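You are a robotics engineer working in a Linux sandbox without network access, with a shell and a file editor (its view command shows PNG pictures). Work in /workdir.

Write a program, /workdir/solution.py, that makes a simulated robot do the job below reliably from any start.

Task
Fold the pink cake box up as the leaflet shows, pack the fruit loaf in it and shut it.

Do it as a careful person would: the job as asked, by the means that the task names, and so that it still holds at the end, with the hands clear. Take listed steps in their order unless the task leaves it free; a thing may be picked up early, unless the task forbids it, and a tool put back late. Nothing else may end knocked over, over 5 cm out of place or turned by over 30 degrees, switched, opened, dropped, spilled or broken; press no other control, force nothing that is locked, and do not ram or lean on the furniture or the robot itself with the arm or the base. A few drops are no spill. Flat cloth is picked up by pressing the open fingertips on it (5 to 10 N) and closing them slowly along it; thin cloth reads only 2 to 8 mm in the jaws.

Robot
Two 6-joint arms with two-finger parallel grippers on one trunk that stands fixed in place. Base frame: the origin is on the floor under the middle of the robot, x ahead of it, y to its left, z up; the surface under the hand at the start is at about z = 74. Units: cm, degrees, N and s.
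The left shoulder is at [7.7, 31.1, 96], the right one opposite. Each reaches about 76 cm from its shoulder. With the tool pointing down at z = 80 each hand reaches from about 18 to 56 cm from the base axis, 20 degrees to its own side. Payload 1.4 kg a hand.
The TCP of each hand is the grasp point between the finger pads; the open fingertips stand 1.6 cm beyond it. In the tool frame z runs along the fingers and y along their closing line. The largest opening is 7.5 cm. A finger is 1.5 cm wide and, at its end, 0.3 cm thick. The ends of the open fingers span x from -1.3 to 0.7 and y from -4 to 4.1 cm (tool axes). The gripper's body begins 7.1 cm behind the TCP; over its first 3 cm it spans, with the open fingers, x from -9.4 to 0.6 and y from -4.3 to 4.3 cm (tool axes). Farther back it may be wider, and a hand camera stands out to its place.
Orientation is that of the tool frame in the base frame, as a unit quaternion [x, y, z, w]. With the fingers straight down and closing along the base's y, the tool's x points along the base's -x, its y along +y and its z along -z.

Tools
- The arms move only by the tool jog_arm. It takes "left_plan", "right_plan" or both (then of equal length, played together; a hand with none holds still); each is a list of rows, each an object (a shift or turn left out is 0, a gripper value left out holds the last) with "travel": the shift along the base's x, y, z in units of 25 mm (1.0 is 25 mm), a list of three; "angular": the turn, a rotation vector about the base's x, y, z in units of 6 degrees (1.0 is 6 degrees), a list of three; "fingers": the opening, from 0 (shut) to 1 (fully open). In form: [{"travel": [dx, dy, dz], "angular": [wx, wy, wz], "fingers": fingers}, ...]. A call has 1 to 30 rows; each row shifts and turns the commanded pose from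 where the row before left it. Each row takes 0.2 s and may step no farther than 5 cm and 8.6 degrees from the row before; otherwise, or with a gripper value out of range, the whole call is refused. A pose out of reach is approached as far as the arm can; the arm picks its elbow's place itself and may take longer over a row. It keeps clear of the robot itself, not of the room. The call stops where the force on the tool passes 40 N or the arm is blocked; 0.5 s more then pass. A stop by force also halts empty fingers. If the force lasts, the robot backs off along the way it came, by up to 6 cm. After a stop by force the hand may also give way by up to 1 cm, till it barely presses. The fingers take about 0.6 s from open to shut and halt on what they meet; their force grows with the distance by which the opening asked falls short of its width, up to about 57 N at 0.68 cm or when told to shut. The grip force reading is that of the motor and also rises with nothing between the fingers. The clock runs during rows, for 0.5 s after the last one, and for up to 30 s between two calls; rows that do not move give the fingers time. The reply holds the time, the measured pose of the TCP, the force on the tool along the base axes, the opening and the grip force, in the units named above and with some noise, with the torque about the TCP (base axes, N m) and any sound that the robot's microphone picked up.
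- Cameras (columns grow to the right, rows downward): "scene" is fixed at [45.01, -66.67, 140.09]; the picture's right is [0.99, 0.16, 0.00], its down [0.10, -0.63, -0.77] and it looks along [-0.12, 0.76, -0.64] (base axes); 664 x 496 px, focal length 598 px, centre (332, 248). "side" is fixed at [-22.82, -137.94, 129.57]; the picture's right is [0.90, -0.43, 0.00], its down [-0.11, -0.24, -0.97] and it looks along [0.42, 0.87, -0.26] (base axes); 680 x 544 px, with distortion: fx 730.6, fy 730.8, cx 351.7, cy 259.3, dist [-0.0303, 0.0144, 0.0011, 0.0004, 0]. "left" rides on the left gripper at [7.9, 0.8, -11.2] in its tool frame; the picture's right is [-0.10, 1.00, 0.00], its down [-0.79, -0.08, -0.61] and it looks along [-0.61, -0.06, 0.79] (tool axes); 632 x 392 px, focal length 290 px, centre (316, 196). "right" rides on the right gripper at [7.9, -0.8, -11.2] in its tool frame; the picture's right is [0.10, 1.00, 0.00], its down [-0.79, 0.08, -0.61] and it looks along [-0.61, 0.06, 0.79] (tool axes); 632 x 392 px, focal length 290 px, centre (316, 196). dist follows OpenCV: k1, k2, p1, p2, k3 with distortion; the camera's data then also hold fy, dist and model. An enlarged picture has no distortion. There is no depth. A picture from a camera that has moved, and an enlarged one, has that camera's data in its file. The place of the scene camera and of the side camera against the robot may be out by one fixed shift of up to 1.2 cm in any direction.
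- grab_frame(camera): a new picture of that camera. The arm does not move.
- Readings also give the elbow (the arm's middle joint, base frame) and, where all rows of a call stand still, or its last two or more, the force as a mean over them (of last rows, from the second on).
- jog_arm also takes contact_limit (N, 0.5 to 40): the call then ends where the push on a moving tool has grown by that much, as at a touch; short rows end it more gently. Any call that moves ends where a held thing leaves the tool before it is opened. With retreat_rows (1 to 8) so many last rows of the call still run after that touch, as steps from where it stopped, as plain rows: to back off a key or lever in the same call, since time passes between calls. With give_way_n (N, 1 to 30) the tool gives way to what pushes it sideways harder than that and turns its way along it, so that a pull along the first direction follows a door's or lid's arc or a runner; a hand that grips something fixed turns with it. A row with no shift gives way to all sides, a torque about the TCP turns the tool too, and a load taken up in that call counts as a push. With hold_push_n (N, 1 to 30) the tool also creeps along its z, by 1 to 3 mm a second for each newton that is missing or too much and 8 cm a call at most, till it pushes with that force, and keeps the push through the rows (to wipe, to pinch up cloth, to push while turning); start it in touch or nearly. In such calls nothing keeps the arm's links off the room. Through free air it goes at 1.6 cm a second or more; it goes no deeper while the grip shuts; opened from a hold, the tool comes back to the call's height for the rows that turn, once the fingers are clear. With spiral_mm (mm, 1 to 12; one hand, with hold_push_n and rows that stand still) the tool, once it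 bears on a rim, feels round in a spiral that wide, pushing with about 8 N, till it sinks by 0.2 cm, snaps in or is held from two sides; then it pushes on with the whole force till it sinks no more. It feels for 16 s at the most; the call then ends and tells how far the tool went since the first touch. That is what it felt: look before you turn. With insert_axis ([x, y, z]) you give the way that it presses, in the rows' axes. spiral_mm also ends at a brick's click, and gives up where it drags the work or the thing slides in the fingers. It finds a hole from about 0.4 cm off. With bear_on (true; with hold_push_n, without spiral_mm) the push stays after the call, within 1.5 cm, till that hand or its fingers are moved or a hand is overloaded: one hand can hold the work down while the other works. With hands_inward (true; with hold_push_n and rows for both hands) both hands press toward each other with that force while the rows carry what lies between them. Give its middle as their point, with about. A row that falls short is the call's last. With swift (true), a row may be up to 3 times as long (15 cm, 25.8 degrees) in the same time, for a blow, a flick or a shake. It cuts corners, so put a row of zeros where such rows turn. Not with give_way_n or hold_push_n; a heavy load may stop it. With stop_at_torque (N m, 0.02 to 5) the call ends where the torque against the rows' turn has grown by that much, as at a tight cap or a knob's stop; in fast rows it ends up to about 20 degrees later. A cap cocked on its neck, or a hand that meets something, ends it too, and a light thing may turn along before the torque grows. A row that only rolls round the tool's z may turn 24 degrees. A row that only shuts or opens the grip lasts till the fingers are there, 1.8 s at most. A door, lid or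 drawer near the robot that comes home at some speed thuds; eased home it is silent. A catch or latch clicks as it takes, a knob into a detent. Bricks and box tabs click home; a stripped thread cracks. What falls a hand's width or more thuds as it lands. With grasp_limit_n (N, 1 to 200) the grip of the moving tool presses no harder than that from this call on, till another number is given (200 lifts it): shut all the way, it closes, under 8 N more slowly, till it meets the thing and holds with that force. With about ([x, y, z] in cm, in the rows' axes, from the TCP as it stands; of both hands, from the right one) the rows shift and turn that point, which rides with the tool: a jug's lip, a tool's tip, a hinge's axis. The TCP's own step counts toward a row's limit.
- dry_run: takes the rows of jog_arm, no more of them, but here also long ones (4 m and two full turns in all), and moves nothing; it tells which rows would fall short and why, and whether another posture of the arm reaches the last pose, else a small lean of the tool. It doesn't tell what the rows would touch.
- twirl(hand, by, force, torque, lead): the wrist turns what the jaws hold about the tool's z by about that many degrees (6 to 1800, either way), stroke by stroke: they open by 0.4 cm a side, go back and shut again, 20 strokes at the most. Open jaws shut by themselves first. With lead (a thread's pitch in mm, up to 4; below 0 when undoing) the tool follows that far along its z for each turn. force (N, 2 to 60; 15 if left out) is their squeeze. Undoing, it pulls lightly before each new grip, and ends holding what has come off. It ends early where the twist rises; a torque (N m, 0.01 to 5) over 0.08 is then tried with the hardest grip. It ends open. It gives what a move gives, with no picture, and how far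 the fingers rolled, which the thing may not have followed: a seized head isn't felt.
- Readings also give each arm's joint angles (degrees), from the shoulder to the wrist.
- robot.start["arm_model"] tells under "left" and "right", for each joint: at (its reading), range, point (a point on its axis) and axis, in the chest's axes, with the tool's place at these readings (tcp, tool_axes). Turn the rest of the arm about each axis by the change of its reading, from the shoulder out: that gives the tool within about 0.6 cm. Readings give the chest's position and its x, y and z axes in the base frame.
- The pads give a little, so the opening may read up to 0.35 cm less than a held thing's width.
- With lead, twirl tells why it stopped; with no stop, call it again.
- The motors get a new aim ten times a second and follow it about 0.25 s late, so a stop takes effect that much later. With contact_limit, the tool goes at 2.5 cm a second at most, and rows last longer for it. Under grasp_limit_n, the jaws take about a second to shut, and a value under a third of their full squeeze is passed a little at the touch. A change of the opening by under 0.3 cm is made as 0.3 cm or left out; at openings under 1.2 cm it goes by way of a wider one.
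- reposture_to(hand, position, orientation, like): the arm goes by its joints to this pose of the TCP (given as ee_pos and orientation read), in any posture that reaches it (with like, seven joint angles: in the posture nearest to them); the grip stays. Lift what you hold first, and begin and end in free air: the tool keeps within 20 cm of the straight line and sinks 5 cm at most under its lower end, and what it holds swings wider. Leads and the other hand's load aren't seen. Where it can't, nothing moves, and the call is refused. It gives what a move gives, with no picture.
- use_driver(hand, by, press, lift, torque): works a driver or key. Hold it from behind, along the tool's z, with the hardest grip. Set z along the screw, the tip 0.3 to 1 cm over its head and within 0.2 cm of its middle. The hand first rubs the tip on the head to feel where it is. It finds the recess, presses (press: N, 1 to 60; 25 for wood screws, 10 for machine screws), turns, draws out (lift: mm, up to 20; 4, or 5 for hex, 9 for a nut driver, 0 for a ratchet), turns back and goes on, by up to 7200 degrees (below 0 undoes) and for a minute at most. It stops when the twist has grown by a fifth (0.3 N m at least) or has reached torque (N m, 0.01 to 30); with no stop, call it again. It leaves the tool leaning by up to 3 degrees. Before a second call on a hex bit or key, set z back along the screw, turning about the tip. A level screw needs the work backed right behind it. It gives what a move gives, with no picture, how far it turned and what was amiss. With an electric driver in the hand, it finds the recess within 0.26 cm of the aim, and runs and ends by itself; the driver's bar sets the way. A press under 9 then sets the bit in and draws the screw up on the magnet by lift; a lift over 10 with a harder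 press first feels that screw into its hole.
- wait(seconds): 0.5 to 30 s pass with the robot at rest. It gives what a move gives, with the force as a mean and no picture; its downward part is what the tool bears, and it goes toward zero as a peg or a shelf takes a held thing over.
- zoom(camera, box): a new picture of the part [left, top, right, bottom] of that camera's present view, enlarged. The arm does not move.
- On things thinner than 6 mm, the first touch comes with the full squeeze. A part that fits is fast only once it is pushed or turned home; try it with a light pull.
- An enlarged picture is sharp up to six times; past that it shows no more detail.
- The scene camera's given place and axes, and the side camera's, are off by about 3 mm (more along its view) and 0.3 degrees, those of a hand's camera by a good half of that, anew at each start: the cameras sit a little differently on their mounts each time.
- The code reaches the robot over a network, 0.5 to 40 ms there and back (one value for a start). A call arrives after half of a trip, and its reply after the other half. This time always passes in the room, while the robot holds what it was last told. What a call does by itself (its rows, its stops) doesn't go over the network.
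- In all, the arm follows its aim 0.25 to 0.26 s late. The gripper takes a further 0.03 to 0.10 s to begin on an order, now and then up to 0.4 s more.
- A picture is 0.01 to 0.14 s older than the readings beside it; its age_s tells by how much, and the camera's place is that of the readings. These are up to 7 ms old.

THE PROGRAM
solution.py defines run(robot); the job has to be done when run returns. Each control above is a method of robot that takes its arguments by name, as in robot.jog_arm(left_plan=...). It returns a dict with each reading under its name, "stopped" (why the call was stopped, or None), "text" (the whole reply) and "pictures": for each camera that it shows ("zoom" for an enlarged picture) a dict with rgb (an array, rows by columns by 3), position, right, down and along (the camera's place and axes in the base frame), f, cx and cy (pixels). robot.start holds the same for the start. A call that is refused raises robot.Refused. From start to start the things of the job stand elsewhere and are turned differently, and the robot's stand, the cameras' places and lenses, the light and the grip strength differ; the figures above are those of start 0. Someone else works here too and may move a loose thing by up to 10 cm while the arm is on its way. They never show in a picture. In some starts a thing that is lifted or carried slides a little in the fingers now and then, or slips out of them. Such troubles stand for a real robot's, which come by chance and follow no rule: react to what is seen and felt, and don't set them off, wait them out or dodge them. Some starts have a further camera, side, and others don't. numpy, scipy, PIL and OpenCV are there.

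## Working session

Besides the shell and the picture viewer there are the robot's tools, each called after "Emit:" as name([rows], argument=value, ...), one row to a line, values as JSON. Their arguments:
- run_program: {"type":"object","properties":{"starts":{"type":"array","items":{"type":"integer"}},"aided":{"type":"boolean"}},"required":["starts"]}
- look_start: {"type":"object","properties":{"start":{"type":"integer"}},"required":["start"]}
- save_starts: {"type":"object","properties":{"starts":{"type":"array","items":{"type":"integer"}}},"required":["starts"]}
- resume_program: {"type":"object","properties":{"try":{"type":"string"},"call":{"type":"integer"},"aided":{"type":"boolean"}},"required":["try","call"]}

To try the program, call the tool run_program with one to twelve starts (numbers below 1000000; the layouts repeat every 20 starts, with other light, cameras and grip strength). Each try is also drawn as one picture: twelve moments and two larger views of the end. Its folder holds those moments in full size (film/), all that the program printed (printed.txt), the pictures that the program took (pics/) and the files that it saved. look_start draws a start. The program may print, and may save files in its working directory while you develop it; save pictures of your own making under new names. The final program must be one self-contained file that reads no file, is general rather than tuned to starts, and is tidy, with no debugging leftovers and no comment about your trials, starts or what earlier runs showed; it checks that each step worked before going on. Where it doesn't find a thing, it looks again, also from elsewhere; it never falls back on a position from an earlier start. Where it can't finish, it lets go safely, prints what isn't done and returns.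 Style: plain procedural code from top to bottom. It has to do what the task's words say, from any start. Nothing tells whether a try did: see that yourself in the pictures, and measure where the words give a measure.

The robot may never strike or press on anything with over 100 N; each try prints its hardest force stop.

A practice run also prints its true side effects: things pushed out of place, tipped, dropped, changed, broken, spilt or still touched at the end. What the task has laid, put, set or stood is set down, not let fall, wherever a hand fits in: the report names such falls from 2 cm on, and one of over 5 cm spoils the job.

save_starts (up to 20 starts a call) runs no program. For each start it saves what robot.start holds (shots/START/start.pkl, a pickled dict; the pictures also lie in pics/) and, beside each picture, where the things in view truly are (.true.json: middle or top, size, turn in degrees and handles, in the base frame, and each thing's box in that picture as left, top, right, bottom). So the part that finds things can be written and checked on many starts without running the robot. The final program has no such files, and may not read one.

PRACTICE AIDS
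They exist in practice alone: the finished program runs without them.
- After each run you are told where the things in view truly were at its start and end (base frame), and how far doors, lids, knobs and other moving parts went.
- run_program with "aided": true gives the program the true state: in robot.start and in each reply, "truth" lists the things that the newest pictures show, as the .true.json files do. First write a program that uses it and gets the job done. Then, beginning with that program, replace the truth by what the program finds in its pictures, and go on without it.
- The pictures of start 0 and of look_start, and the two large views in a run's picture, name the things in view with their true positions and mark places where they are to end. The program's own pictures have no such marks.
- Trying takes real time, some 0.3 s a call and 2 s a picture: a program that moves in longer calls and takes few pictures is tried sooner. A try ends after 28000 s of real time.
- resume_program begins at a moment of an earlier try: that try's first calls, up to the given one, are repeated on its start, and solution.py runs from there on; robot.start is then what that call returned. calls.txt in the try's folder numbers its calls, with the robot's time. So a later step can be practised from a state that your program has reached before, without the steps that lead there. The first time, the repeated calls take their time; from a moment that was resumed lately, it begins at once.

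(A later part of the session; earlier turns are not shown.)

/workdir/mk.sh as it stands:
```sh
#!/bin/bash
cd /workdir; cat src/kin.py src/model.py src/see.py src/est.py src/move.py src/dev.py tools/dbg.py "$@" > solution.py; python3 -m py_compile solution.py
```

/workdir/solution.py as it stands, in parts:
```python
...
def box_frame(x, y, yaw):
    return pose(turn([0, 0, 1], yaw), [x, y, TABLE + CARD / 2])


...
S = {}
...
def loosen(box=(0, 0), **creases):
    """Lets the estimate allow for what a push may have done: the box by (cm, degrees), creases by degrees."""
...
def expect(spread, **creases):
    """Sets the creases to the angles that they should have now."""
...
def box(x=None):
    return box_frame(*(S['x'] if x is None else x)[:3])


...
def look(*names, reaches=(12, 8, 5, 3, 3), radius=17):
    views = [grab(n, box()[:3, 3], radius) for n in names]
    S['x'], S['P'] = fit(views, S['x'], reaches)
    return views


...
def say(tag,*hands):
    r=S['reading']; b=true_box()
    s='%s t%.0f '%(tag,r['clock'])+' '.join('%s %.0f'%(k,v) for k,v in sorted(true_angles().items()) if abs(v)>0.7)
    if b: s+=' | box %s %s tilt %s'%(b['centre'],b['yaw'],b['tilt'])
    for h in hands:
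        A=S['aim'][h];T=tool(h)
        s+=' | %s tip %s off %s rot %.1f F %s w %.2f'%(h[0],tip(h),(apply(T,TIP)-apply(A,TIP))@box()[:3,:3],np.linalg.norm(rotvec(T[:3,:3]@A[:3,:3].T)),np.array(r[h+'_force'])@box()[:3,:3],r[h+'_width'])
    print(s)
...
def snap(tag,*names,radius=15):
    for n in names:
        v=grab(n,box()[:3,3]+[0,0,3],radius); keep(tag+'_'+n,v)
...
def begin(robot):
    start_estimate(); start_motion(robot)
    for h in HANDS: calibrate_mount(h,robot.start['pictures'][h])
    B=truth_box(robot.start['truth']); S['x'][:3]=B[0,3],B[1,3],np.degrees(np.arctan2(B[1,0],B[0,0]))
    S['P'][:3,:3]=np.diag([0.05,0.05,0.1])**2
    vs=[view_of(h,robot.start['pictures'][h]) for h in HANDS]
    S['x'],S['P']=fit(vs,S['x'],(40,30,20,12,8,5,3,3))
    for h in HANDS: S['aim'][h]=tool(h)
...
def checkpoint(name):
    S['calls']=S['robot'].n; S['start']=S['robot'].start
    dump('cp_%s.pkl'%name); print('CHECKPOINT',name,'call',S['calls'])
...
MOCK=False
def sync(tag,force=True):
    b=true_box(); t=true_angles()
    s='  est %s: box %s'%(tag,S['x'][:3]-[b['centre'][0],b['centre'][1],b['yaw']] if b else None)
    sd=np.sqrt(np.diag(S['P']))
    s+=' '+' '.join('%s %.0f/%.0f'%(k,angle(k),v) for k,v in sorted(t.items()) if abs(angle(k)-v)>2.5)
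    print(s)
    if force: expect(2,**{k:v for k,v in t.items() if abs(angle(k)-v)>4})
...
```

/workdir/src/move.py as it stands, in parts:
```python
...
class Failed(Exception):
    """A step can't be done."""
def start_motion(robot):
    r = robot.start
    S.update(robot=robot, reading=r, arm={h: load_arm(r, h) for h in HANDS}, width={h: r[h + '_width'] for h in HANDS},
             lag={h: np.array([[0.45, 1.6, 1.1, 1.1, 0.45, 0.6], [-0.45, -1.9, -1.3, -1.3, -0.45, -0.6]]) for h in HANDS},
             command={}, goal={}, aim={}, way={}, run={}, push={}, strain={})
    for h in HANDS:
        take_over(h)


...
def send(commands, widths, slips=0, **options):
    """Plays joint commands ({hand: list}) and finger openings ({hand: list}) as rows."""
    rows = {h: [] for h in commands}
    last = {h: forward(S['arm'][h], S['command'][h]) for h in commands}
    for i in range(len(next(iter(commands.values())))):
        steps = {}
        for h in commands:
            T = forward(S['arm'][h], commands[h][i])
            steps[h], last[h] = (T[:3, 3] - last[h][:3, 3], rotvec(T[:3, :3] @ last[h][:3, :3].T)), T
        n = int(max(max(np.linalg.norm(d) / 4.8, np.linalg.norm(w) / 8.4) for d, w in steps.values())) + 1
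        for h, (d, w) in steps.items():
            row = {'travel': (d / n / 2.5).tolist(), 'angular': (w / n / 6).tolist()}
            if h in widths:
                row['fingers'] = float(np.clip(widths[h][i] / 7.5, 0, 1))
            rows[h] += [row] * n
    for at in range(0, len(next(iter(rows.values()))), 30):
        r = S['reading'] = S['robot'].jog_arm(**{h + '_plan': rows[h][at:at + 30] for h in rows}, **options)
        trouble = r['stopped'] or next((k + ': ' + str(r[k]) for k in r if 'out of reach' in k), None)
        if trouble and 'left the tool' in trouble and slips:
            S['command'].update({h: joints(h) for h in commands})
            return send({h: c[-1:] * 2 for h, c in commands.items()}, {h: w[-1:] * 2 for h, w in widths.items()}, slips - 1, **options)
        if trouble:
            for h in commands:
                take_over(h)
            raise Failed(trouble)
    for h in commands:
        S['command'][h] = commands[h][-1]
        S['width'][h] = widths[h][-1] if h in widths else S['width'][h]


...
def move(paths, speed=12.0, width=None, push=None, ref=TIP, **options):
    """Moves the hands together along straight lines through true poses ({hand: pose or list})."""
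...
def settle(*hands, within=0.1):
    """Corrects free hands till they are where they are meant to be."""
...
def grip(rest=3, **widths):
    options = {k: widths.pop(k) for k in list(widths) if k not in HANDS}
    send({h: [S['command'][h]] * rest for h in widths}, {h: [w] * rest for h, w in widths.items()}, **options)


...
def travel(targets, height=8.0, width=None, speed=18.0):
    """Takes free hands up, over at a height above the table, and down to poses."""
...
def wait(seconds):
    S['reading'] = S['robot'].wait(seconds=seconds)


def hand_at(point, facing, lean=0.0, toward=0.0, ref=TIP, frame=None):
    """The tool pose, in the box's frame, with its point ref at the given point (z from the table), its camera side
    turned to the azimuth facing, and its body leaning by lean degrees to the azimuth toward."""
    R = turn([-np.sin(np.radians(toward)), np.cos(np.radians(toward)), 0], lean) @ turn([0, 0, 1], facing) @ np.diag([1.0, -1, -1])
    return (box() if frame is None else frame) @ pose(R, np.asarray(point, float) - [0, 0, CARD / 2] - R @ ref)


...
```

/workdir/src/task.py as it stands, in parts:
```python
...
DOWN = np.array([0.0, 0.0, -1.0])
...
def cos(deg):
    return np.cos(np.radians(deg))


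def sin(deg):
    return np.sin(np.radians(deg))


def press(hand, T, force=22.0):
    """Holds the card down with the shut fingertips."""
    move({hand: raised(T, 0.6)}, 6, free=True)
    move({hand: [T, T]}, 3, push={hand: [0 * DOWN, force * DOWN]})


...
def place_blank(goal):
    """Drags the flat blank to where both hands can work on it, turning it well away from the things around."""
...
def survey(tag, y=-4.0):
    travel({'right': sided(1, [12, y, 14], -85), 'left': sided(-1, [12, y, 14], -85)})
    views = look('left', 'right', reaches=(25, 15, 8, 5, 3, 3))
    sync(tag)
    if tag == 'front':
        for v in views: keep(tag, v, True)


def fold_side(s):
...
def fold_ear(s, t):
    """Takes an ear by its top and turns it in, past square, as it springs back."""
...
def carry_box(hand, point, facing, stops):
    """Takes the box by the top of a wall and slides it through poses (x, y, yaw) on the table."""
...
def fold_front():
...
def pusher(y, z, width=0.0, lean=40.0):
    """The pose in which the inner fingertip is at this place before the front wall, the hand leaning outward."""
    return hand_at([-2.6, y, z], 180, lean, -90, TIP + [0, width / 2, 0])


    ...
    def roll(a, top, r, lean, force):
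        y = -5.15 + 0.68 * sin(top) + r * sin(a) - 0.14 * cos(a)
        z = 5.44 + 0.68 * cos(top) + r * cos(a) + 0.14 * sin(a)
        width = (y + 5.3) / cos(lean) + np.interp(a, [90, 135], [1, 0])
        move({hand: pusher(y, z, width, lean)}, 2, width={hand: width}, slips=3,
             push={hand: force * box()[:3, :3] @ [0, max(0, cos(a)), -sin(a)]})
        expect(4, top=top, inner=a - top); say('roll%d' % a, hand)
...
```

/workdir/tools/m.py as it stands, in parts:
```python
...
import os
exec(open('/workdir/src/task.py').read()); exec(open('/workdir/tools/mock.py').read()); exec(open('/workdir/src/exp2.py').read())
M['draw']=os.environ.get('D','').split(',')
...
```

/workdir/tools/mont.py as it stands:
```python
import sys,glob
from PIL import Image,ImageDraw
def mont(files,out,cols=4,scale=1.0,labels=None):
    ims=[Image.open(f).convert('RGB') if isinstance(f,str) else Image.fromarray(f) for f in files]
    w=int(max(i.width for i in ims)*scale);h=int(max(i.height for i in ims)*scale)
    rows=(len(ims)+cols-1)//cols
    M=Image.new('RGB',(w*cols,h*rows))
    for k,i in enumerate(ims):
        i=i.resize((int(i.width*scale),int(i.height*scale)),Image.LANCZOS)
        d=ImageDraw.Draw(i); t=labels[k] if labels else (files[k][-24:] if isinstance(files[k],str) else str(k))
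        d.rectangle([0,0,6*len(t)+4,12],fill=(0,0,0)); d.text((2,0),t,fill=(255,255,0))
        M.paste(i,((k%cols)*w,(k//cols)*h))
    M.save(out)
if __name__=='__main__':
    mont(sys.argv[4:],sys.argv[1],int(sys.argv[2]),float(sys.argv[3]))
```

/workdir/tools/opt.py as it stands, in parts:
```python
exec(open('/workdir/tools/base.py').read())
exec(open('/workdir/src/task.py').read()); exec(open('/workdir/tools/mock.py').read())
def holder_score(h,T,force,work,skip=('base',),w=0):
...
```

```bash
cd /workdir && ls v runs/002_start6 runs/003_start2 runs/004_start0 runs/004_start0/pics runs/049_start17 | head -100; cat shots/0/pics/*scene*.true.json | head -c 5000
```

```text
runs/002_start6:
calls.txt
film
film.png
pics
printed.txt
solution.py

runs/003_start2:
calls.txt
film
film.png
pics
printed.txt
solution.py

runs/004_start0:
calls.txt
film
film.png
pics
printed.txt
solution.py

runs/004_start0/pics:
000_left.json
000_left.png
000_right.json
000_right.png
000_scene.json
000_scene.png
000_side.json
000_side.png
003_zoom.json
003_zoom.png
004_right.json
004_right.png
007_zoom.json
007_zoom.png
008_right.json
008_right.png
010_zoom.json
010_zoom.png
013_zoom.json
013_zoom.png
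015_zoom.json
015_zoom.png
018_zoom.json
018_zoom.png

runs/049_start17:
calls.txt
cp_held.pkl
film
film.png
log.txt
moves.pkl
pics
printed.txt
s01_end_side.jpg
s02_end_left.jpg
solution.py

v:
a.png
b.png
m.png
mean_left.png
mean_right.png
rect_raw.png
{"time_s": 0.0, "things": [{"name": "pink cake box", "centre": [44.7, 6.9, 74.1], "size": [15.3, 10.3, 0.3], "yaw": -161.0, "tilt": 0, "foot_top_z": [74.0, 74.3], "box": [352, 250, 457, 302]}, {"name": "fruit loaf", "centre": [41.9, -23.2, 75.5], "size": [11.0, 5.1, 3.0], "yaw": -143.0, "tilt": 0, "foot_top_z": [74.0, 77.0], "box": [315, 391, 409, 465]}, {"name": "pink cake box inside", "top": [44.7, 6.8, 74.3], "size": [12.6, 6.6], "yaw": -161.0}, {"name": "pink cake box right lid wing", "centre": [41.2, -10.5, 74.1], "handles": [[39.8, -12.4, 74.1]], "moves": "turns", "axis": [-0.33, 0.95, 0.0], "pivot": [42.8, -9.7, 74.1], "now": 0.0, "shut_open": [90.0, 0.0], "box": [350, 330, 386, 374]}, {"name": "pink cake box right back ear", "centre": [37.5, -3.8, 74.1], "handles": [[38.6, -5.8, 74.1]], "moves": "turns", "axis": [-0.95, -0.33, 0.0], "pivot": [36.4, -1.0, 74.1], "now": 0.0, "shut_open": [90.0, 0.0], "box": [330, 301, 368, 334]}, {"name": "pink cake box lid flap", "centre": [51.8, -13.8, 74.1], "handles": [[52.3, -15.3, 74.1]], "moves": "turns", "axis": [-0.95, -0.33, 0.0], "pivot": [51.1, -11.8, 74.1], "now": -0.0, "shut_open": [90.0, 0.0], "box": [391, 363, 489, 402]}, {"name": "pink cake box lid", "centre": [49.6, -7.4, 74.1], "moves": "turns", "axis": [-0.95, -0.33, 0.0], "pivot": [48.1, -3.0, 74.1], "now": -0.0, "shut_open": [90.0, 0.0], "box": [372, 315, 489, 378]}, {"name": "pink cake box right side", "centre": [34.9, 3.6, 74.1], "moves": "turns", "axis": [-0.33, 0.95, 0.0], "pivot": [37.5, 4.4, 74.1], "now":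 -0.0, "shut_open": [90.0, 0.0], "box": [321, 268, 362, 306]}, {"name": "pink cake box back wall", "centre": [47.2, -0.5, 74.1], "moves": "turns", "axis": [-0.95, -0.33, 0.0], "pivot": [46.4, 2.0, 74.1], "now": -0.0, "shut_open": [90.0, 0.0], "box": [362, 291, 469, 329]}, {"name": "pink cake box inner wall", "centre": [40.2, 19.9, 74.1], "handles": [[39.6, 21.6, 74.1]], "moves": "turns", "axis": [0.95, 0.33, 0.0], "pivot": [41.1, 17.4, 74.1], "now": 0.0, "shut_open": [90.0, 0.0], "box": [342, 213, 425, 238]}, {"name": "pink cake box left lid wing", "centre": [58.2, -4.7, 74.1], "handles": [[60.4, -5.3, 74.1]], "moves": "turns", "axis": [0.33, -0.95, 0.0], "pivot": [56.4, -5.1, 74.1], "now": 0.0, "shut_open": [90.0, 0.0], "box": [467, 318, 512, 359]}, {"name": "pink cake box right front ear", "centre": [32.4, 10.9, 74.1], "handles": [[32.1, 13.2, 74.1]], "moves": "turns", "axis": [0.95, 0.33, 0.0], "pivot": [33.3, 8.1, 74.1], "now": -0.0, "shut_open": [90.0, 0.0], "box": [322, 239, 343, 244]}, {"name": "pink cake box wall top", "centre": [41.2, 17.1, 74.1], "moves": "turns", "axis": [0.95, 0.33, 0.0], "pivot": [41.3, 16.8, 74.1], "now": -0.0, "shut_open": [90.0, 0.0], "box": [345, 229, 427, 240]}, {"name": "cake box leaflet", "centre": [71.5, 38.3, 87.3], "size": [42.0, 19.3, 26.5], "yaw": -76.0, "tilt": 0, "foot_top_z": [74.0, 100.5], "box": [474, 14, 664, 257]}, {"name": "pink cake box left back ear", "centre": [56.9, 2.9, 74.1], "handles": [[56.7, 0.4, 74.1]], "moves": "turns", "axis": [-0.95, -0.33, 0.0], "pivot": [56.1, 5.7, 74.1], "now": 0.0, "shut_open": [90.0, 0.0], "box": [458, 286, 496, 317]}, {"name": "pink cake box front wall", "centre": [42.1, 14.3, 74.1], "moves": "turns", "axis": [0.95, 0.33, 0.0], "pivot": [43.0, 11.8, 74.1], "now": -0.0, "shut_open": [90.0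, 0.0], "box": [343, 231, 437, 257]}]}
```

```bash
cd /workdir && python3 - <<'E'
from PIL import Image
import glob
for f in sorted(glob.glob('runs/004_start0/pics/*zoom.png')+glob.glob('runs/00[23]*/pics/*zoom.png')):
    print(f,Image.open(f).size)
E
python3 tools/mont.py v/a.png 3 0.9 runs/004_start0/pics/*zoom.png; cat runs/049_start17/printed.txt | tail -60
```

```text
runs/002_start6/pics/001_zoom.png (664, 496)
runs/002_start6/pics/002_zoom.png (664, 496)
runs/002_start6/pics/003_zoom.png (664, 496)
runs/002_start6/pics/004_zoom.png (664, 496)
runs/002_start6/pics/005_zoom.png (664, 496)
runs/003_start2/pics/005_zoom.png (664, 496)
runs/003_start2/pics/006_zoom.png (664, 496)
runs/003_start2/pics/007_zoom.png (664, 496)
runs/004_start0/pics/003_zoom.png (680, 545)
runs/004_start0/pics/007_zoom.png (680, 545)
runs/004_start0/pics/010_zoom.png (680, 545)
runs/004_start0/pics/013_zoom.png (680, 545)
runs/004_start0/pics/015_zoom.png (680, 545)
runs/004_start0/pics/018_zoom.png (680, 545)
```

View /workdir/v/a.png

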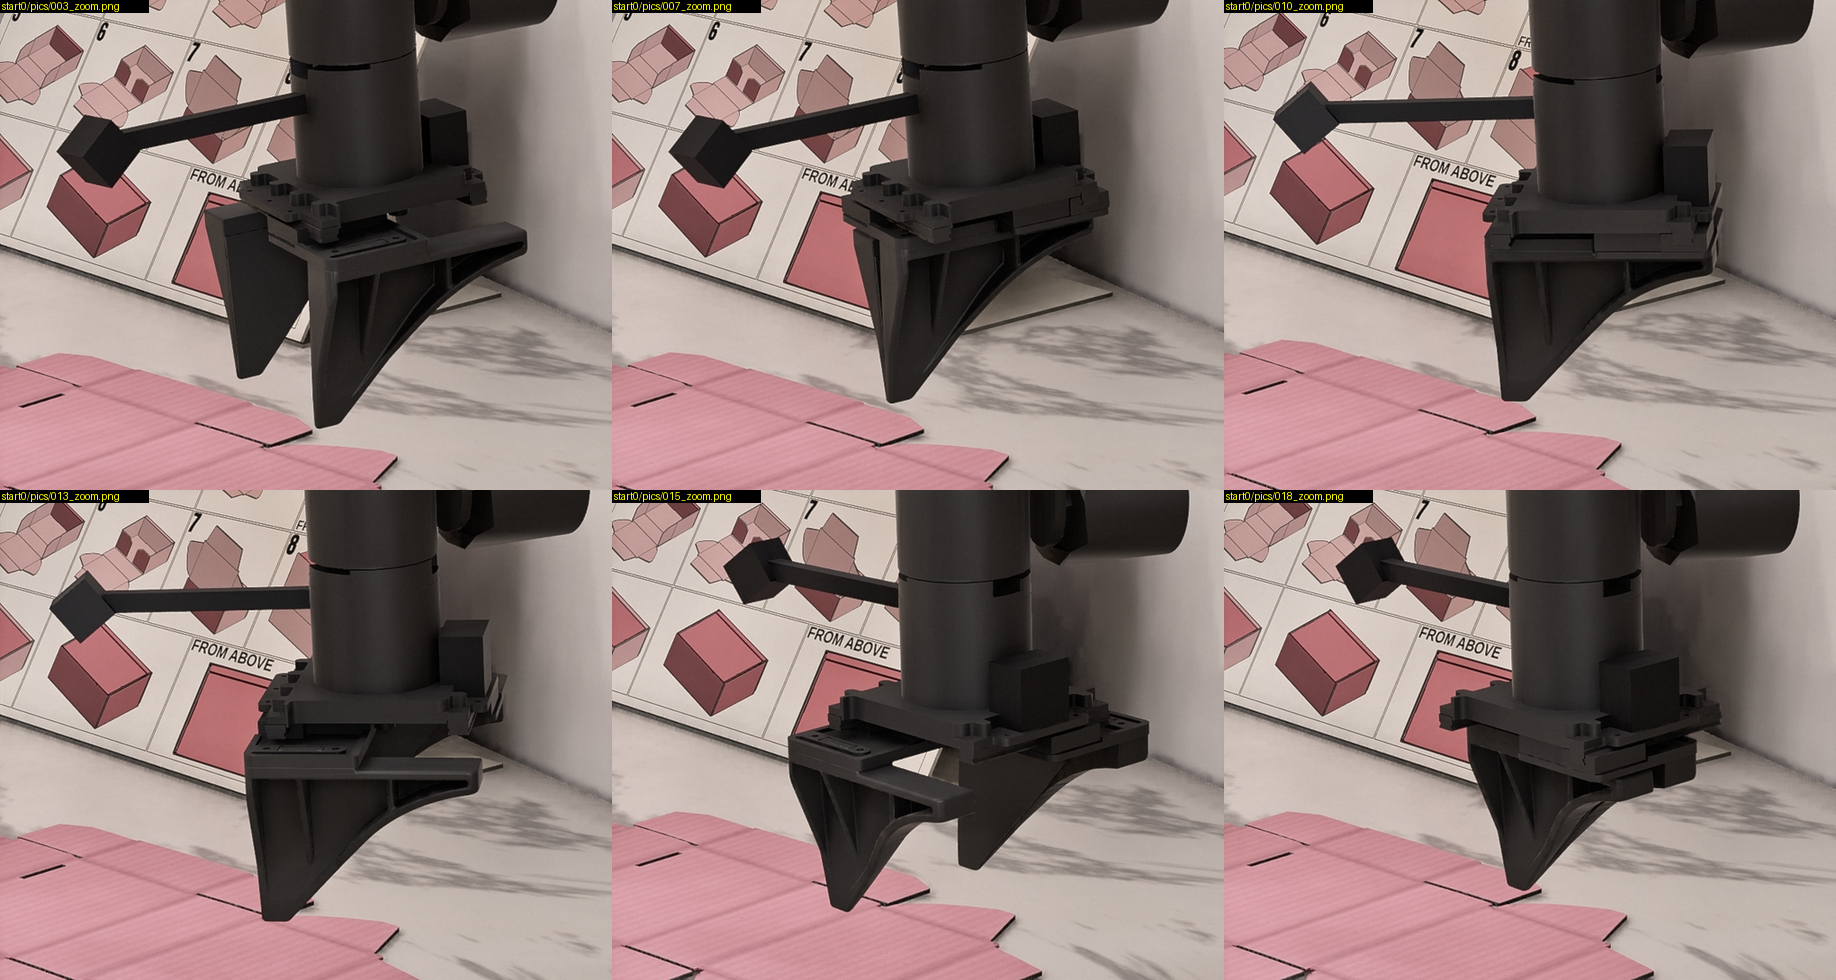

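```bash
cd /workdir && cut -c1-260 runs/049_start17/log.txt | head -40; sed -n 178,195p runs/049_start17/calls.txt | cut -c1-200
```

```text
  est hold: box [-0.13 -0.05 -0.54] 
held t328 bearL -2 bearR -5 fearL 90 front 90 inner 92 sideL 89 sideR 89 top 88 | box [38.6, -3.2, 74.2] 0.0 tilt 0 | r tip [-2.06 -4.56  5.18] off [0.54 0.24 1.28] rot 1.7 F [0.2 0.4 5.5] w 0.85
  est slid: box [-0.1  -0.04 -0.29] 
CHECKPOINT held call 190
start t337 bearL -2 bearR -5 fearL 90 front 90 inner 92 sideL 89 sideR 89 top 88 | box [42.2, -4.1, 74.2] -3.0 tilt 0 | l tip [-11.29   8.49   3.51] off [-0.46 -0.01 -0.29] rot 0.9 F [-0.2  -0.01  1.5 ] w 0.00
over t341 bearL 172 bearR -5 fearL 90 front 90 inner 92 sideL 89 sideR 89 top 88 | box [42.1, -4.1, 74.1] -3.0 tilt 0 | l tip [-6.41  1.77  3.76] off [-0.37  0.13 -0.04] rot 1.4 F [ 5.85  1.04 -1.6 ] w 0.00
held 0.5 t342 bearL 172 bearR -5 fearL 90 front 90 inner 92 sideL 89 sideR 89 top 88 | box [42.1, -4.1, 74.1] -3.0 tilt 0 | l tip [-6.42  1.77  3.76] off [-0.38  0.13 -0.04] rot 1.4 F [ 6.14  1.15 -2.5 ] w 0.00
back t345 bearL 94 bearR -5 fearL 90 front 90 inner 92 sideL 89 sideR 89 top 88 | box [42.1, -4.1, 74.1] -3.0 tilt 0 | l tip [-7.47  8.85  3.8 ] off [ 0.17 -0.04  0.  ] rot 0.6 F [ 3.99 -1.37 -3.3 ] w 0.00
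later t350 bearL 94 bearR -5 fearL 90 front 90 inner 92 sideL 89 sideR 89 top 88 | box [42.1, -4.1, 74.1] -3.0 tilt 0
start t356 bearL 94 bearR -5 fearL 90 front 90 inner 92 sideL 89 sideR 89 top 88 | box [42.1, -4.1, 74.1] -3.0 tilt 0 | l tip [10.41  8.68  3.61] off [-0.42  0.17 -0.19] rot 1.1 F [-4.38 -0.55  1.9 ] w 0.00
over t360 bearL 94 bearR 136 fearL 90 front 90 inner 92 sideL 89 sideR 89 top 88 | box [42.1, -4.0, 74.1] -3.0 tilt 0 | l tip [4.85 2.71 4.31] off [ 0.83 -0.58  0.51] rot 2.6 F [-5.66  2.58  1.9 ] w 0.00
held 0.5 t361 bearL 94 bearR 136 fearL 90 front 90 inner 92 sideL 89 sideR 89 top 88 | box [42.1, -4.0, 74.1] -3.0 tilt 0 | l tip [4.86 2.7  4.32] off [ 0.85 -0.59  0.52] rot 2.6 F [-4.85  2.43  1.2 ] w 0.00
back t363 bearL 94 bearR 72 fearL 90 front 90 inner 92 sideL 89 sideR 89 top 88 | box [42.1, -4.0, 74.1] -3.0 tilt 0 | l tip [8.84 9.13 4.  ] off [0.32 0.05 0.2 ] rot 0.4 F [-7.03 -1.51  1.7 ] w 0.00
later t368 bearL 94 bearR 72 fearL 90 front 90 inner 92 sideL 89 sideR 89 top 88 | box [42.1, -4.0, 74.1] -3.0 tilt 0
over t372 bearL 94 bearR 138 fearL 90 front 90 inner 92 sideL 89 sideR 89 top 88 | box [42.1, -4.0, 74.1] -3.0 tilt 0 | l tip [4.98 2.69 4.24] off [ 0.96 -0.59  0.44] rot 2.6 F [-3.35  2.51  1.  ] w 0.00
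held 10 t382 bearL 94 bearR 140 fearL 90 front 90 inner 92 sideL 89 sideR 89 top 88 | box [42.1, -4.0, 74.1] -3.0 tilt 0 | l tip [5.09 2.55 4.3 ] off [ 1.07 -0.74  0.5 ] rot 2.7 F [-3.09  1.43  1.4 ] w 0.00
back t384 bearL 94 bearR 83 fearL 90 front 90 inner 92 sideL 89 sideR 89 top 88 | box [42.1, -4.0, 74.1] -3.0 tilt 0 | l tip [8.74 9.01 4.13] off [ 0.22 -0.08  0.33] rot 0.5 F [-7.58 -0.54  1.4 ] w 0.00
later t390 bearL 94 bearR 83 fearL 90 front 90 inner 92 sideL 89 sideR 89 top 88 | box [42.1, -4.0, 74.1] -3.0 tilt 0
over t393 bearL 94 bearR 139 fearL 90 front 90 inner 92 sideL 89 sideR 89 top 88 | box [42.1, -4.0, 74.1] -3.0 tilt 0 | l tip [5.03 2.63 4.32] off [ 1.01 -0.66  0.52] rot 2.8 F [-3.22  1.92  1.3 ] w 0.00
held 30 t424 bearL 94 bearR 145 fearL 90 front 90 inner 92 sideL 89 sideR 89 top 88 | box [42.1, -4.0, 74.1] -3.0 tilt 0 | l tip [5.18 2.35 4.38] off [ 1.16 -0.94  0.58] rot 3.3 F [-3.05  0.83  0.3 ] w 0.00
back t426 bearL 94 bearR 86 fearL 90 front 90 inner 92 sideL 89 sideR 89 top 88 | box [42.1, -4.0, 74.1] -3.0 tilt 0 | l tip [8.71 8.97 4.28] off [ 0.19 -0.12  0.48] rot 0.3 F [-7.02  0.2   1.9 ] w 0.00
later t432 bearL 94 bearR 86 fearL 90 front 90 inner 92 sideL 89 sideR 89 top 88 | box [42.1, -4.0, 74.1] -3.0 tilt 0
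over t434 bearL 94 bearR 141 fearL 90 front 90 inner 92 sideL 89 sideR 89 top 88 | box [42.1, -4.0, 74.1] -3.0 tilt 0 | l tip [5.09 2.59 4.38] off [ 1.07 -0.7   0.58] rot 3.1 F [-4.35  2.55  0.8 ] w 0.00
held 120 t556 bearL 94 bearR 151 fearL 90 front 90 inner 92 sideL 89 sideR 89 top 88 | box [42.1, -3.8, 74.1] -4.0 tilt 0 | l tip [5.46 2.1  4.36] off [ 1.44 -1.18  0.56] rot 3.7 F [0.15 0.91 0.4 ] w 0.00
back t559 bearL 94 bearR 91 fearL 90 front 90 inner 92 sideL 89 sideR 89 top 88 | box [42.1, -3.8, 74.1] -4.0 tilt 0 | l tip [8.67 9.08 4.26] off [ 0.15 -0.01  0.46] rot 0.4 F [-6.41 -0.07  1.5 ] w 0.00
later t565 bearL 94 bearR 91 fearL 90 front 90 inner 92 sideL 89 sideR 89 top 88 | box [42.1, -3.8, 74.1] -4.0 tilt 0
178 316.8 s zoom
179 316.9 s grab_frame
180 319.7 s jog_arm
181 320.6 s jog_arm
182 324.4 s jog_arm
183 324.4 s grab_frame
184 326.0 s jog_arm
185 327.6 s jog_arm
186 329.1 s jog_arm
187 330.0 s jog_arm
188 330.9 s jog_arm
189 331.8 s jog_arm
190 331.8 s grab_frame
191 332.8 s jog_arm
192 335.7 s jog_arm
193 336.9 s jog_arm
194 340.8 s jog_arm
195 341.8 s wait
```

```bash
cd /workdir && for r in 047 048; do echo == $r; awk '/^def main/{f=1} f' runs/${r}_start17/solution.py | tail -45; cut -c1-250 runs/${r}_start17/log.txt; done
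```

```text
== 047
def main(robot):
    restore(robot,'/workdir/runs/041_start17/cp_level.pkl')
    hand,holder='right','left'
    def roll(a, top, r, lean, force):
        y = -5.15 + 0.68 * sin(top) + r * sin(a) - 0.14 * cos(a)
        z = 5.44 + 0.68 * cos(top) + r * cos(a) + 0.14 * sin(a)
        width = (y + 5.3) / cos(lean) + np.interp(a, [90, 135], [1, 0])
        move({hand: pusher(y, z, width, lean)}, 2, width={hand: width}, slips=3,
             push={hand: force * box()[:3, :3] @ [0, max(0, cos(a)), -sin(a)]})
        expect(4, top=top, inner=a - top); say('roll%d' % a, hand)
    let_go(holder, 1)
    move({holder: [hand_at([-3, 7, 7], 180, 33, 95), hand_at([-3, 16, 10], 180)]}, free=True)
    for step in ((105, 80, 1.7, 14, 11), (120, 88, 1.9, 8, 10), (135, 88, 2.5, 4, 8), (150, 88, 3.2, 0, 8)):
        roll(*step)
    for step in ((150, 88, 4.3, 0, 5), (155, 88, 5.3, 0, 5)):
        roll(*step)
    move({hand: pusher(-3.3, 0.3, 3.0, 0)}, 2, width={hand: 3.0}, slips=3, push={hand: 6*DOWN})
    say('low', hand)
    checkpoint('low')
    for w in (0,0.55,0.88,1.2,3):
        grip(5, **{hand: w}, slips=3)
        say('w%.2f'%w, hand); print(S['reading']['right_gripper_force'])
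roll105 t284 bearL -2 bearR -5 fearL 100 fearR 101 front 91 inner 37 sideL 86 sideR 86 top 62 | box [38.2, -3.6, 74.1] 0.0 tilt 0 | r tip [-2.89 -4.37  5.07] off [-0.29  0.01  0.21] rot 1.2 F [-3.25 -4.63 13.3 ] w 3.26
roll120 t286 bearL -2 bearR -5 fearL 99 fearR 100 front 91 inner 38 sideL 86 sideR 87 top 64 | box [38.2, -3.6, 74.1] 0.0 tilt 0 | r tip [-2.91 -4.26  5.18] off [-0.31 -0.07  0.74] rot 1.1 F [-3.25 -5.23 14.1 ] w 2.96
roll135 t287 bearL -2 bearR -5 fearL 90 fearR 90 front 88 inner 42 sideL 90 sideR 90 top 97 | box [38.2, -3.6, 74.1] 0.0 tilt 0 | r tip [-3.16 -3.89  3.33] off [-0.56  0.06 -0.37] rot 1.1 F [-4.56 -3.45  6.1 ] w 2.69
roll150 t289 bearL -2 bearR -5 fearL 90 fearR 90 front 89 inner 54 sideL 90 sideR 90 top 97 | box [38.2, -3.5, 74.1] -1.0 tilt 0 | r tip [-3.18 -4.01  2.74] off [-0.58  0.02 -0.03] rot 1.3 F [-2.39 -0.62  3.7 ] w 2.42
roll150 t291 bearL -2 bearR -5 fearL 90 fearR 90 front 89 inner 54 sideL 90 sideR 90 top 97 | box [38.3, -3.4, 74.1] -1.0 tilt 0 | r tip [-2.91 -3.4   1.82] off [-0.31  0.35  0.01] rot 1.2 F [-3.87 -3.14  3.9 ] w 2.98
roll155 t293 bearL -2 bearR -5 fearL 90 fearR 90 front 89 inner 58 sideL 90 sideR 90 top 97 | box [38.3, -3.3, 74.1] -1.0 tilt 0 | r tip [-2.81 -3.27  0.89] off [-0.21  0.43  0.18] rot 1.1 F [ 0.5  -0.19  4.8 ] w 3.12
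low t294 bearL -2 bearR -5 fearL 90 fearR 90 front 89 inner 79 sideL 90 sideR 90 top 84 | box [38.5, -3.6, 74.1] 0.0 tilt 0 | r tip [-2.34 -4.39  0.21] off [ 0.26  0.41 -0.09] rot 1.3 F [3.36 3.93 3.8 ] w 3.06
CHECKPOINT low call 157
w0.00 t296 bearL -2 bearR -5 fearL 90 fearR 90 front 90 inner 110 sideL 90 sideR 90 top 70 | box [38.6, -3.2, 74.2] 0.0 tilt 1 | r tip [-2.17 -4.49  0.25] off [ 0.43  0.31 -0.05] rot 1.5 F [2.36 3.72 1.6 ] w 0.85
58.1
w0.55 t298 bearL -2 bearR -5 fearL 90 fearR 90 front 90 inner 110 sideL 90 sideR 90 top 70 | box [38.6, -3.2, 74.2] 0.0 tilt 1 | r tip [-2.18 -4.51  0.25] off [ 0.42  0.29 -0.05] rot 1.5 F [4.47 3.35 4.4 ] w 0.86
35.3
w0.88 t300 bearL -2 bearR -5 fearL 90 fearR 90 front 90 inner 110 sideL 89 sideR 89 top 70 | box [38.8, -3.4, 74.2] 0.0 tilt 0 | r tip [-1.99 -4.72  0.26] off [ 0.61  0.08 -0.04] rot 1.7 F [0.38 2.4  3.1 ] w 0.88
22.8
w1.20 t301 bearL -2 bearR -5 fearL 90 fearR 90 front 90 inner 109 sideL 89 sideR 89 top 70 | box [38.8, -3.5, 74.1] 0.0 tilt 0 | r tip [-1.97 -4.77  0.24] off [ 0.63  0.03 -0.06] rot 1.6 F [1.48 1.52 2.1 ] w 1.18
0.2
w3.00 t303 bearL -2 bearR -5 fearL 90 fearR 90 front 90 inner 109 sideL 89 sideR 89 top 70 | box [38.8, -3.3, 74.1] 0.0 tilt 0 | r tip [-2.01 -5.27  0.28] off [ 0.59 -0.47 -0.02] rot 1.5 F [1.6  0.32 3.5 ] w 2.98
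0.1
== 048
def main(robot):
    restore(robot,'/workdir/runs/047_start17/cp_low.pkl')
    hand='right'
    move({hand: hand_at([-2.6,-4.7,1.3],180)}, 2, width={hand: 2.0}, slips=3)
    say('up', hand)
    for w in (1.0,0,0.97,0.66):
        grip(5, **{hand: w}, slips=3)
        say('w%.2f'%w, hand); print(S['reading']['right_gripper_force'])
    move({hand: hand_at([-2.6,-4.7,1.0],180)}, 2, push={hand:28*DOWN}, slips=3)
    say('drive', hand)
    grip(5, **{hand: 0.97}, slips=3)
    say('eased', hand); print(S['reading']['right_gripper_force'])
    move({hand: hand_at([-2.6,-4.7,0.3],180)}, 2, push={hand:8*DOWN}, slips=3)
    grip(5, **{hand: 3}, slips=3)
    say('opened', hand)
  NOTE 158 stopped in row 4 (right hand): the held thing left the tool; the commanded pose is now the measured one
  slip stop
up t297 bearL -2 bearR -5 fearL 90 fearR 90 front 89 inner 89 sideL 89 sideR 90 top 79 | box [37.8, -4.1, 74.7] 0.0 tilt 2 | r tip [-3.33 -4.65  1.15] off [-0.73  0.05 -0.15] rot 1.4 F [-0.79 -1.31 -2.3 ] w 2.02
  NOTE 160 stopped in row 2 (right hand): the held thing left the tool; the commanded pose is now the measured one
  slip stop
w1.00 t300 bearL -2 bearR -5 fearL 90 fearR 90 front 90 inner 100 sideL 89 sideR 89 top 79 | box [37.9, -3.5, 74.3] -1.0 tilt 1 | r tip [-3.18 -4.54  1.42] off [-0.58  0.16  0.12] rot 1.3 F [-0.49 -1.21 -1.9 ] w 1.02
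1.4
  NOTE 162 heard: click, click
w0.00 t301 bearL -2 bearR -5 fearL 90 fearR 90 front 90 inner 100 sideL 89 sideR 89 top 80 | box [37.9, -3.5, 74.4] -1.0 tilt 0 | r tip [-3.17 -4.51  1.45] off [-0.57  0.19  0.15] rot 1.3 F [ 0.2  0.3 -3.1] w 0.85
57.8
w0.97 t304 bearL -2 bearR -5 fearL 90 fearR 90 front 90 inner 99 sideL 89 sideR 89 top 81 | box [37.9, -3.4, 74.2] -1.0 tilt 0 | r tip [-3.16 -4.48  1.47] off [-0.56  0.22  0.17] rot 1.2 F [ 0.81 -0.79 -2.5 ] w 0.96
4.1
w0.66 t305 bearL -2 bearR -5 fearL 90 fearR 90 front 90 inner 99 sideL 89 sideR 89 top 81 | box [38.0, -3.4, 74.2] -1.0 tilt 0 | r tip [-3.15 -4.46  1.5 ] off [-0.55  0.24  0.2 ] rot 1.2 F [ 0.11 -0.7  -0.5 ] w 0.88
31.9
drive t307 bearL -2 bearR -5 fearL 90 fearR 90 front 90 inner 99 sideL 89 sideR 89 top 81 | box [38.0, -3.4, 74.2] -1.0 tilt 0 | r tip [-3.29 -4.75  0.96] off [-0.69 -0.05 -0.04] rot 1.4 F [-1.69 -1.42 33.2 ] w 0.88
eased t309 bearL -2 bearR -5 fearL 90 fearR 90 front 90 inner 98 sideL 89 sideR 89 top 81 | box [38.0, -3.4, 74.1] -1.0 tilt 0 | r tip [-2.69 -4.54  0.11] off [-0.09  0.16 -0.89] rot 0.3 F [ 0.33 -2.8  29.8 ] w 1.10
11.0
opened t312 bearL -2 bearR -5 fearL 90 fearR 90 front 90 inner 98 sideL 89 sideR 89 top 81 | box [38.0, -3.3, 74.1] -1.0 tilt 0 | r tip [-2.61 -5.07  0.25] off [-0.01 -0.37 -0.05] rot 1.0 F [ 2.22 -1.68 14.  ] w 2.96
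```

```bash
cd /workdir && python3 - <<'E'
s=open('src/task.py').read()
i=s.index("    for step in ((105, 80, 1.7, 14, 11)")
s=s[:i]+'''    for step in ((105, 80, 1.7, 14, 11), (120, 88, 1.9, 8, 10), (135, 88, 2.5, 4, 8), (150, 88, 3.2, 0, 8), (150, 88, 4.3, 0, 5), (155, 88, 5.3, 0, 5)):
        roll(*step)
    move({hand: pusher(-3.3, 0.3, 3.0, 0)}, 2, width={hand: 3.0}, push={hand: 6 * DOWN}, slips=3)
    say('low', hand)
    checkpoint('low')
    lock_front()


def on_wall(z):
    return hand_at([-2.6, -4.75, z], 180)


def lock_front():
    """Squeezes the double wall, then presses on its top, till both tabs have clicked into their slots."""
    hand = 'right'
    for _ in range(4):
        move({hand: on_wall(1.3)}, 2, width={hand: 2.0}, slips=3)
        for width in (1.0, 0, 3):
            grip(5, **{hand: width}, slips=3)
            say('w%s' % width, hand)
        expect(3, front=90, top=80, inner=100, sideL=89, sideR=89, fearL=90, fearR=90)
        loosen((0.5, 2))
        move({hand: [on_wall(7.5), on_wall(7.5)]}, 6, width={hand: [3, 0]}, free=True, slips=3)
        look('right'); sync('wall')
        press(hand, on_wall(5.7), 20)
        say('pressed', hand)
        move({hand: [on_wall(5.7), on_wall(7.5), on_wall(7.5)]}, 8, width={hand: [0, 0, 3]})
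        if S['clicks'] >= 2:
            expect(2, top=88, inner=92)
            return
        move({hand: on_wall(0.3)}, 6, free=True)
    raise Failed('the tabs do not click into their slots')


def hold_front(z=3.4):
    travel({'right': on_wall(7.5)}, 7.5, width={'right': 3})
    move({'right': on_wall(z)}, 6, free=True)
    settle('right')
    grip(4, right=0)
    say('held', 'right')


def slide_held(stops):
    hand = 'right'
    hold = np.linalg.inv(box()) @ S['aim'][hand]
    stops = np.vstack([S['x'][:3], stops])
    move({hand: [box_frame(*p) @ hold for a, b in zip(stops, stops[1:]) for p in np.linspace(a, b, 5)[1:]]}, 8, free=True)
    settle(hand)
    S['x'][:3] = stops[-1]
    loosen((0.4, 2))


def push_ear(s, last):
    """Pushes a back ear round with the left fingertips, well past square."""
    name, path, push = 'bearR' if s > 0 else 'bearL', [], []
    for a in np.linspace(-25, last, 10):
        along, normal = np.array([-sin(a), cos(a)]), np.array([cos(a), sin(a)])
        p = np.array([7.65, 4.82]) + np.interp(a, [0, 150], [4.3, 3.2]) * along + [1.5, 0.5] * normal
        path.append(hand_at([s * p[0], p[1], 3.8], 180, 52, 100))
        push.append(box()[:3, :2] @ (-normal * [s, 1]) * 3.5 * (a > 0))
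    travel({'left': path[0]}, 7.5, width={'left': 0})
    move({'left': path}, 6, push={'left': push})
    say('over', 'left')
    wait(8)
    move({'left': path[:2:-1]}, 8)
    expect(6, **{name: 90})
    say(name)
'''
open('src/task.py','w').write(s)
s=open('src/move.py').read()
s=s.replace("command={}, goal={},","clicks=0, command={}, goal={},")
s=s.replace("""        trouble = r['stopped']""","""        S['clicks'] += sum(line.count('click') for line in r['text'].splitlines() if line.startswith('heard'))
        trouble = r['stopped']""")
open('src/move.py','w').write(s)
open('src/exp2.py','w').write('''
def main(robot):
    if MOCK: pass
    else: begin(robot)
    survey('start')
    place_blank((39.5,0,-90))
    survey('placed')
    fold_side(1); fold_side(-1)
    checkpoint('sides')
    fold_ear(1,-1); fold_ear(-1,-1)
    checkpoint('ears')
    carry_box('right',(7.9,-2),-90,[(35,-5,-80),(33,-5,-30),(38,-3,0)])
    checkpoint('turned')
    fold_front()
    checkpoint('locked')
    hold_front()
    slide_held([(42,-4,-3)])
    look('left'); sync('slid')
    checkpoint('held')
    push_ear(-1,160); push_ear(1,148)
    checkpoint('bears')
    snap('end','side','left')
''')
E
grep -n "survey\|place_blank" runs/029_start17/solution.py | tail -8; awk '/^def main/{f=1} f' runs/029_start17/solution.py | tail -12; ./mk.sh src/task.py src/exp2.py
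```

```text
848:def place_blank(goal):
878:def survey(tag, y=-4.0):
907:    survey(name)
940:    survey(name)
988:    survey('front')
991:    survey('first')
992:    place_blank((39.5,0,-90))
def main(robot):
    if not MOCK: begin(robot)
    survey('first')
    place_blank((39.5,0,-90))
    for s in (1,-1): fold_side(s)
    for s in (1,-1): fold_ear(s,-1)
    checkpoint('ears')
    fold_front()
```

Emit:
run_program(starts=[17], aided=true)

```text
start 17: the program ran to its end; ended at 363 s after 201 calls; force stops 0; side effects: cake box left front ear is still touched; picture: runs/050_start17/film.png
truly, at the start (base frame, cm): pink cake box middle [37.4, 1.9, 74.1], turned -100.0 degrees; fruit loaf middle [40.1, -21.6, 75.5], turned -105.0 degrees; pink cake box inside top [37.5, 1.9, 74.3], turned -100.0 degrees; pink cake box right side middle [35.6, -8.2, 74.1], turned to -0.0 degrees (shut 90.0, open 0.0); pink cake box right back ear middle [43.2, -9.6, 74.1], turned to 0.0 degrees (shut 90.0, open 0.0); pink cake box right front ear middle [27.9, -6.8, 74.1], turned to -0.0 degrees (shut 90.0, open 0.0); pink cake box right lid wing middle [50.9, -9.6, 74.1], turned to 0.0 degrees (shut 90.0, open 0.0); cake box leaflet middle [65.9, 44.6, 87.3], turned -92.0 degrees; pink cake box back wall middle [45.1, 0.5, 74.1], turned to -0.0 degrees (shut 90.0, open 0.0); pink cake box front wall middle [29.7, 3.3, 74.1], turned to -0.0 degrees (shut 90.0, open 0.0); pink cake box lid middle [52.3, -0.7, 74.1], turned to -0.0 degrees (shut 90.0, open 0.0); pink cake box wall top middle [26.7, 3.8, 74.1], turned to -0.0 degrees (shut 90.0, open 0.0); pink cake box inner wall middle [23.8, 4.4, 74.1], turned to -0.0 degrees (shut 90.0, open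 0.0); pink cake box lid flap middle [59.0, -1.9, 74.1], turned to -0.0 degrees (shut 90.0, open 0.0); pink cake box left front ear middle [31.6, 13.4, 74.1], turned to -0.0 degrees (shut 90.0, open 0.0); pink cake box left side middle [39.2, 12.1, 74.1], turned to -0.0 degrees (shut 90.0, open 0.0)
truly, at the end (base frame, cm): pink cake box middle [36.4, -2.0, 74.2], turned -10.0 degrees; fruit loaf middle [48.4, -18.2, 75.5], turned -99.0 degrees; pink cake box inside top [36.4, -1.8, 74.3], turned -10.0 degrees; pink cake box left front ear middle [30.7, -6.9, 76.7], turned to 71.6 degrees (shut 90.0, open 0.0); pink cake box front wall middle [35.0, -9.7, 74.1], turned to -0.0 degrees (shut 90.0, open 0.0); pink cake box right front ear middle [40.3, -7.7, 77.0], turned to 88.2 degrees (shut 90.0, open 0.0); pink cake box left side middle [28.9, -0.7, 76.8], turned to 92.1 degrees (shut 90.0, open 0.0); pink cake box wall top middle [34.5, -12.7, 74.1], turned to 0.2 degrees (shut 90.0, open 0.0); pink cake box inner wall middle [34.0, -15.6, 74.2], turned to -0.0 degrees (shut 90.0, open 0.0); pink cake box right side middle [44.1, -3.3, 76.8], turned to 86.5 degrees (shut 90.0, open 0.0); pink cake box left back ear middle [29.9, 6.9, 76.8], turned to -6.5 degrees (shut 90.0, open 0.0); pink cake box lid middle [38.9, 12.9, 74.2], turned to 0.1 degrees (shut 90.0, open 0.0); pink cake box left lid wing middle [30.1, 14.7, 74.2], turned to 0.3 degrees (shut 90.0, open 0.0); pink cake box back wall middle [37.7, 5.7, 74.2], turned to -0.0 degrees (shut 90.0, open 0.0); pink cake box lid flap middle [40.1, 19.6, 74.2], turned to -0.0 degrees (shut 90.0, open 0.0); pink cake box right back ear middle [45.9, 4.2, 76.8], turned to -10.6 degrees (shut 90.0, open 0.0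)
truly, parts that move: pink cake box right side turns from 90 (shut) to 0 (open) degrees: -0 at the start, -0 to 144.9 on the way, 86.5 at the end; pink cake box right back ear turns from 90 (shut) to 0 (open) degrees: 0 at the start, -24.2 to 0 on the way, -10.6 at the end; pink cake box right front ear turns from 90 (shut) to 0 (open) degrees: -0 at the start, -24.3 to 149.4 on the way, 88.2 at the end; pink cake box right lid wing turns from 90 (shut) to 0 (open) degrees: 0 at the start, 0 to 0 on the way, 0 at the end; pink cake box back wall turns from 90 (shut) to 0 (open) degrees: -0 at the start, -0.1 to 0.8 on the way, -0 at the end; pink cake box front wall turns from 90 (shut) to 0 (open) degrees: -0 at the start, -0.7 to 1 on the way, -0 at the end; pink cake box lid turns from 90 (shut) to 0 (open) degrees: -0 at the start, -0 to 0.2 on the way, 0.1 at the end; pink cake box wall top turns from 90 (shut) to 0 (open) degrees: -0 at the start, -0.5 to 0.2 on the way, 0.2 at the end
```

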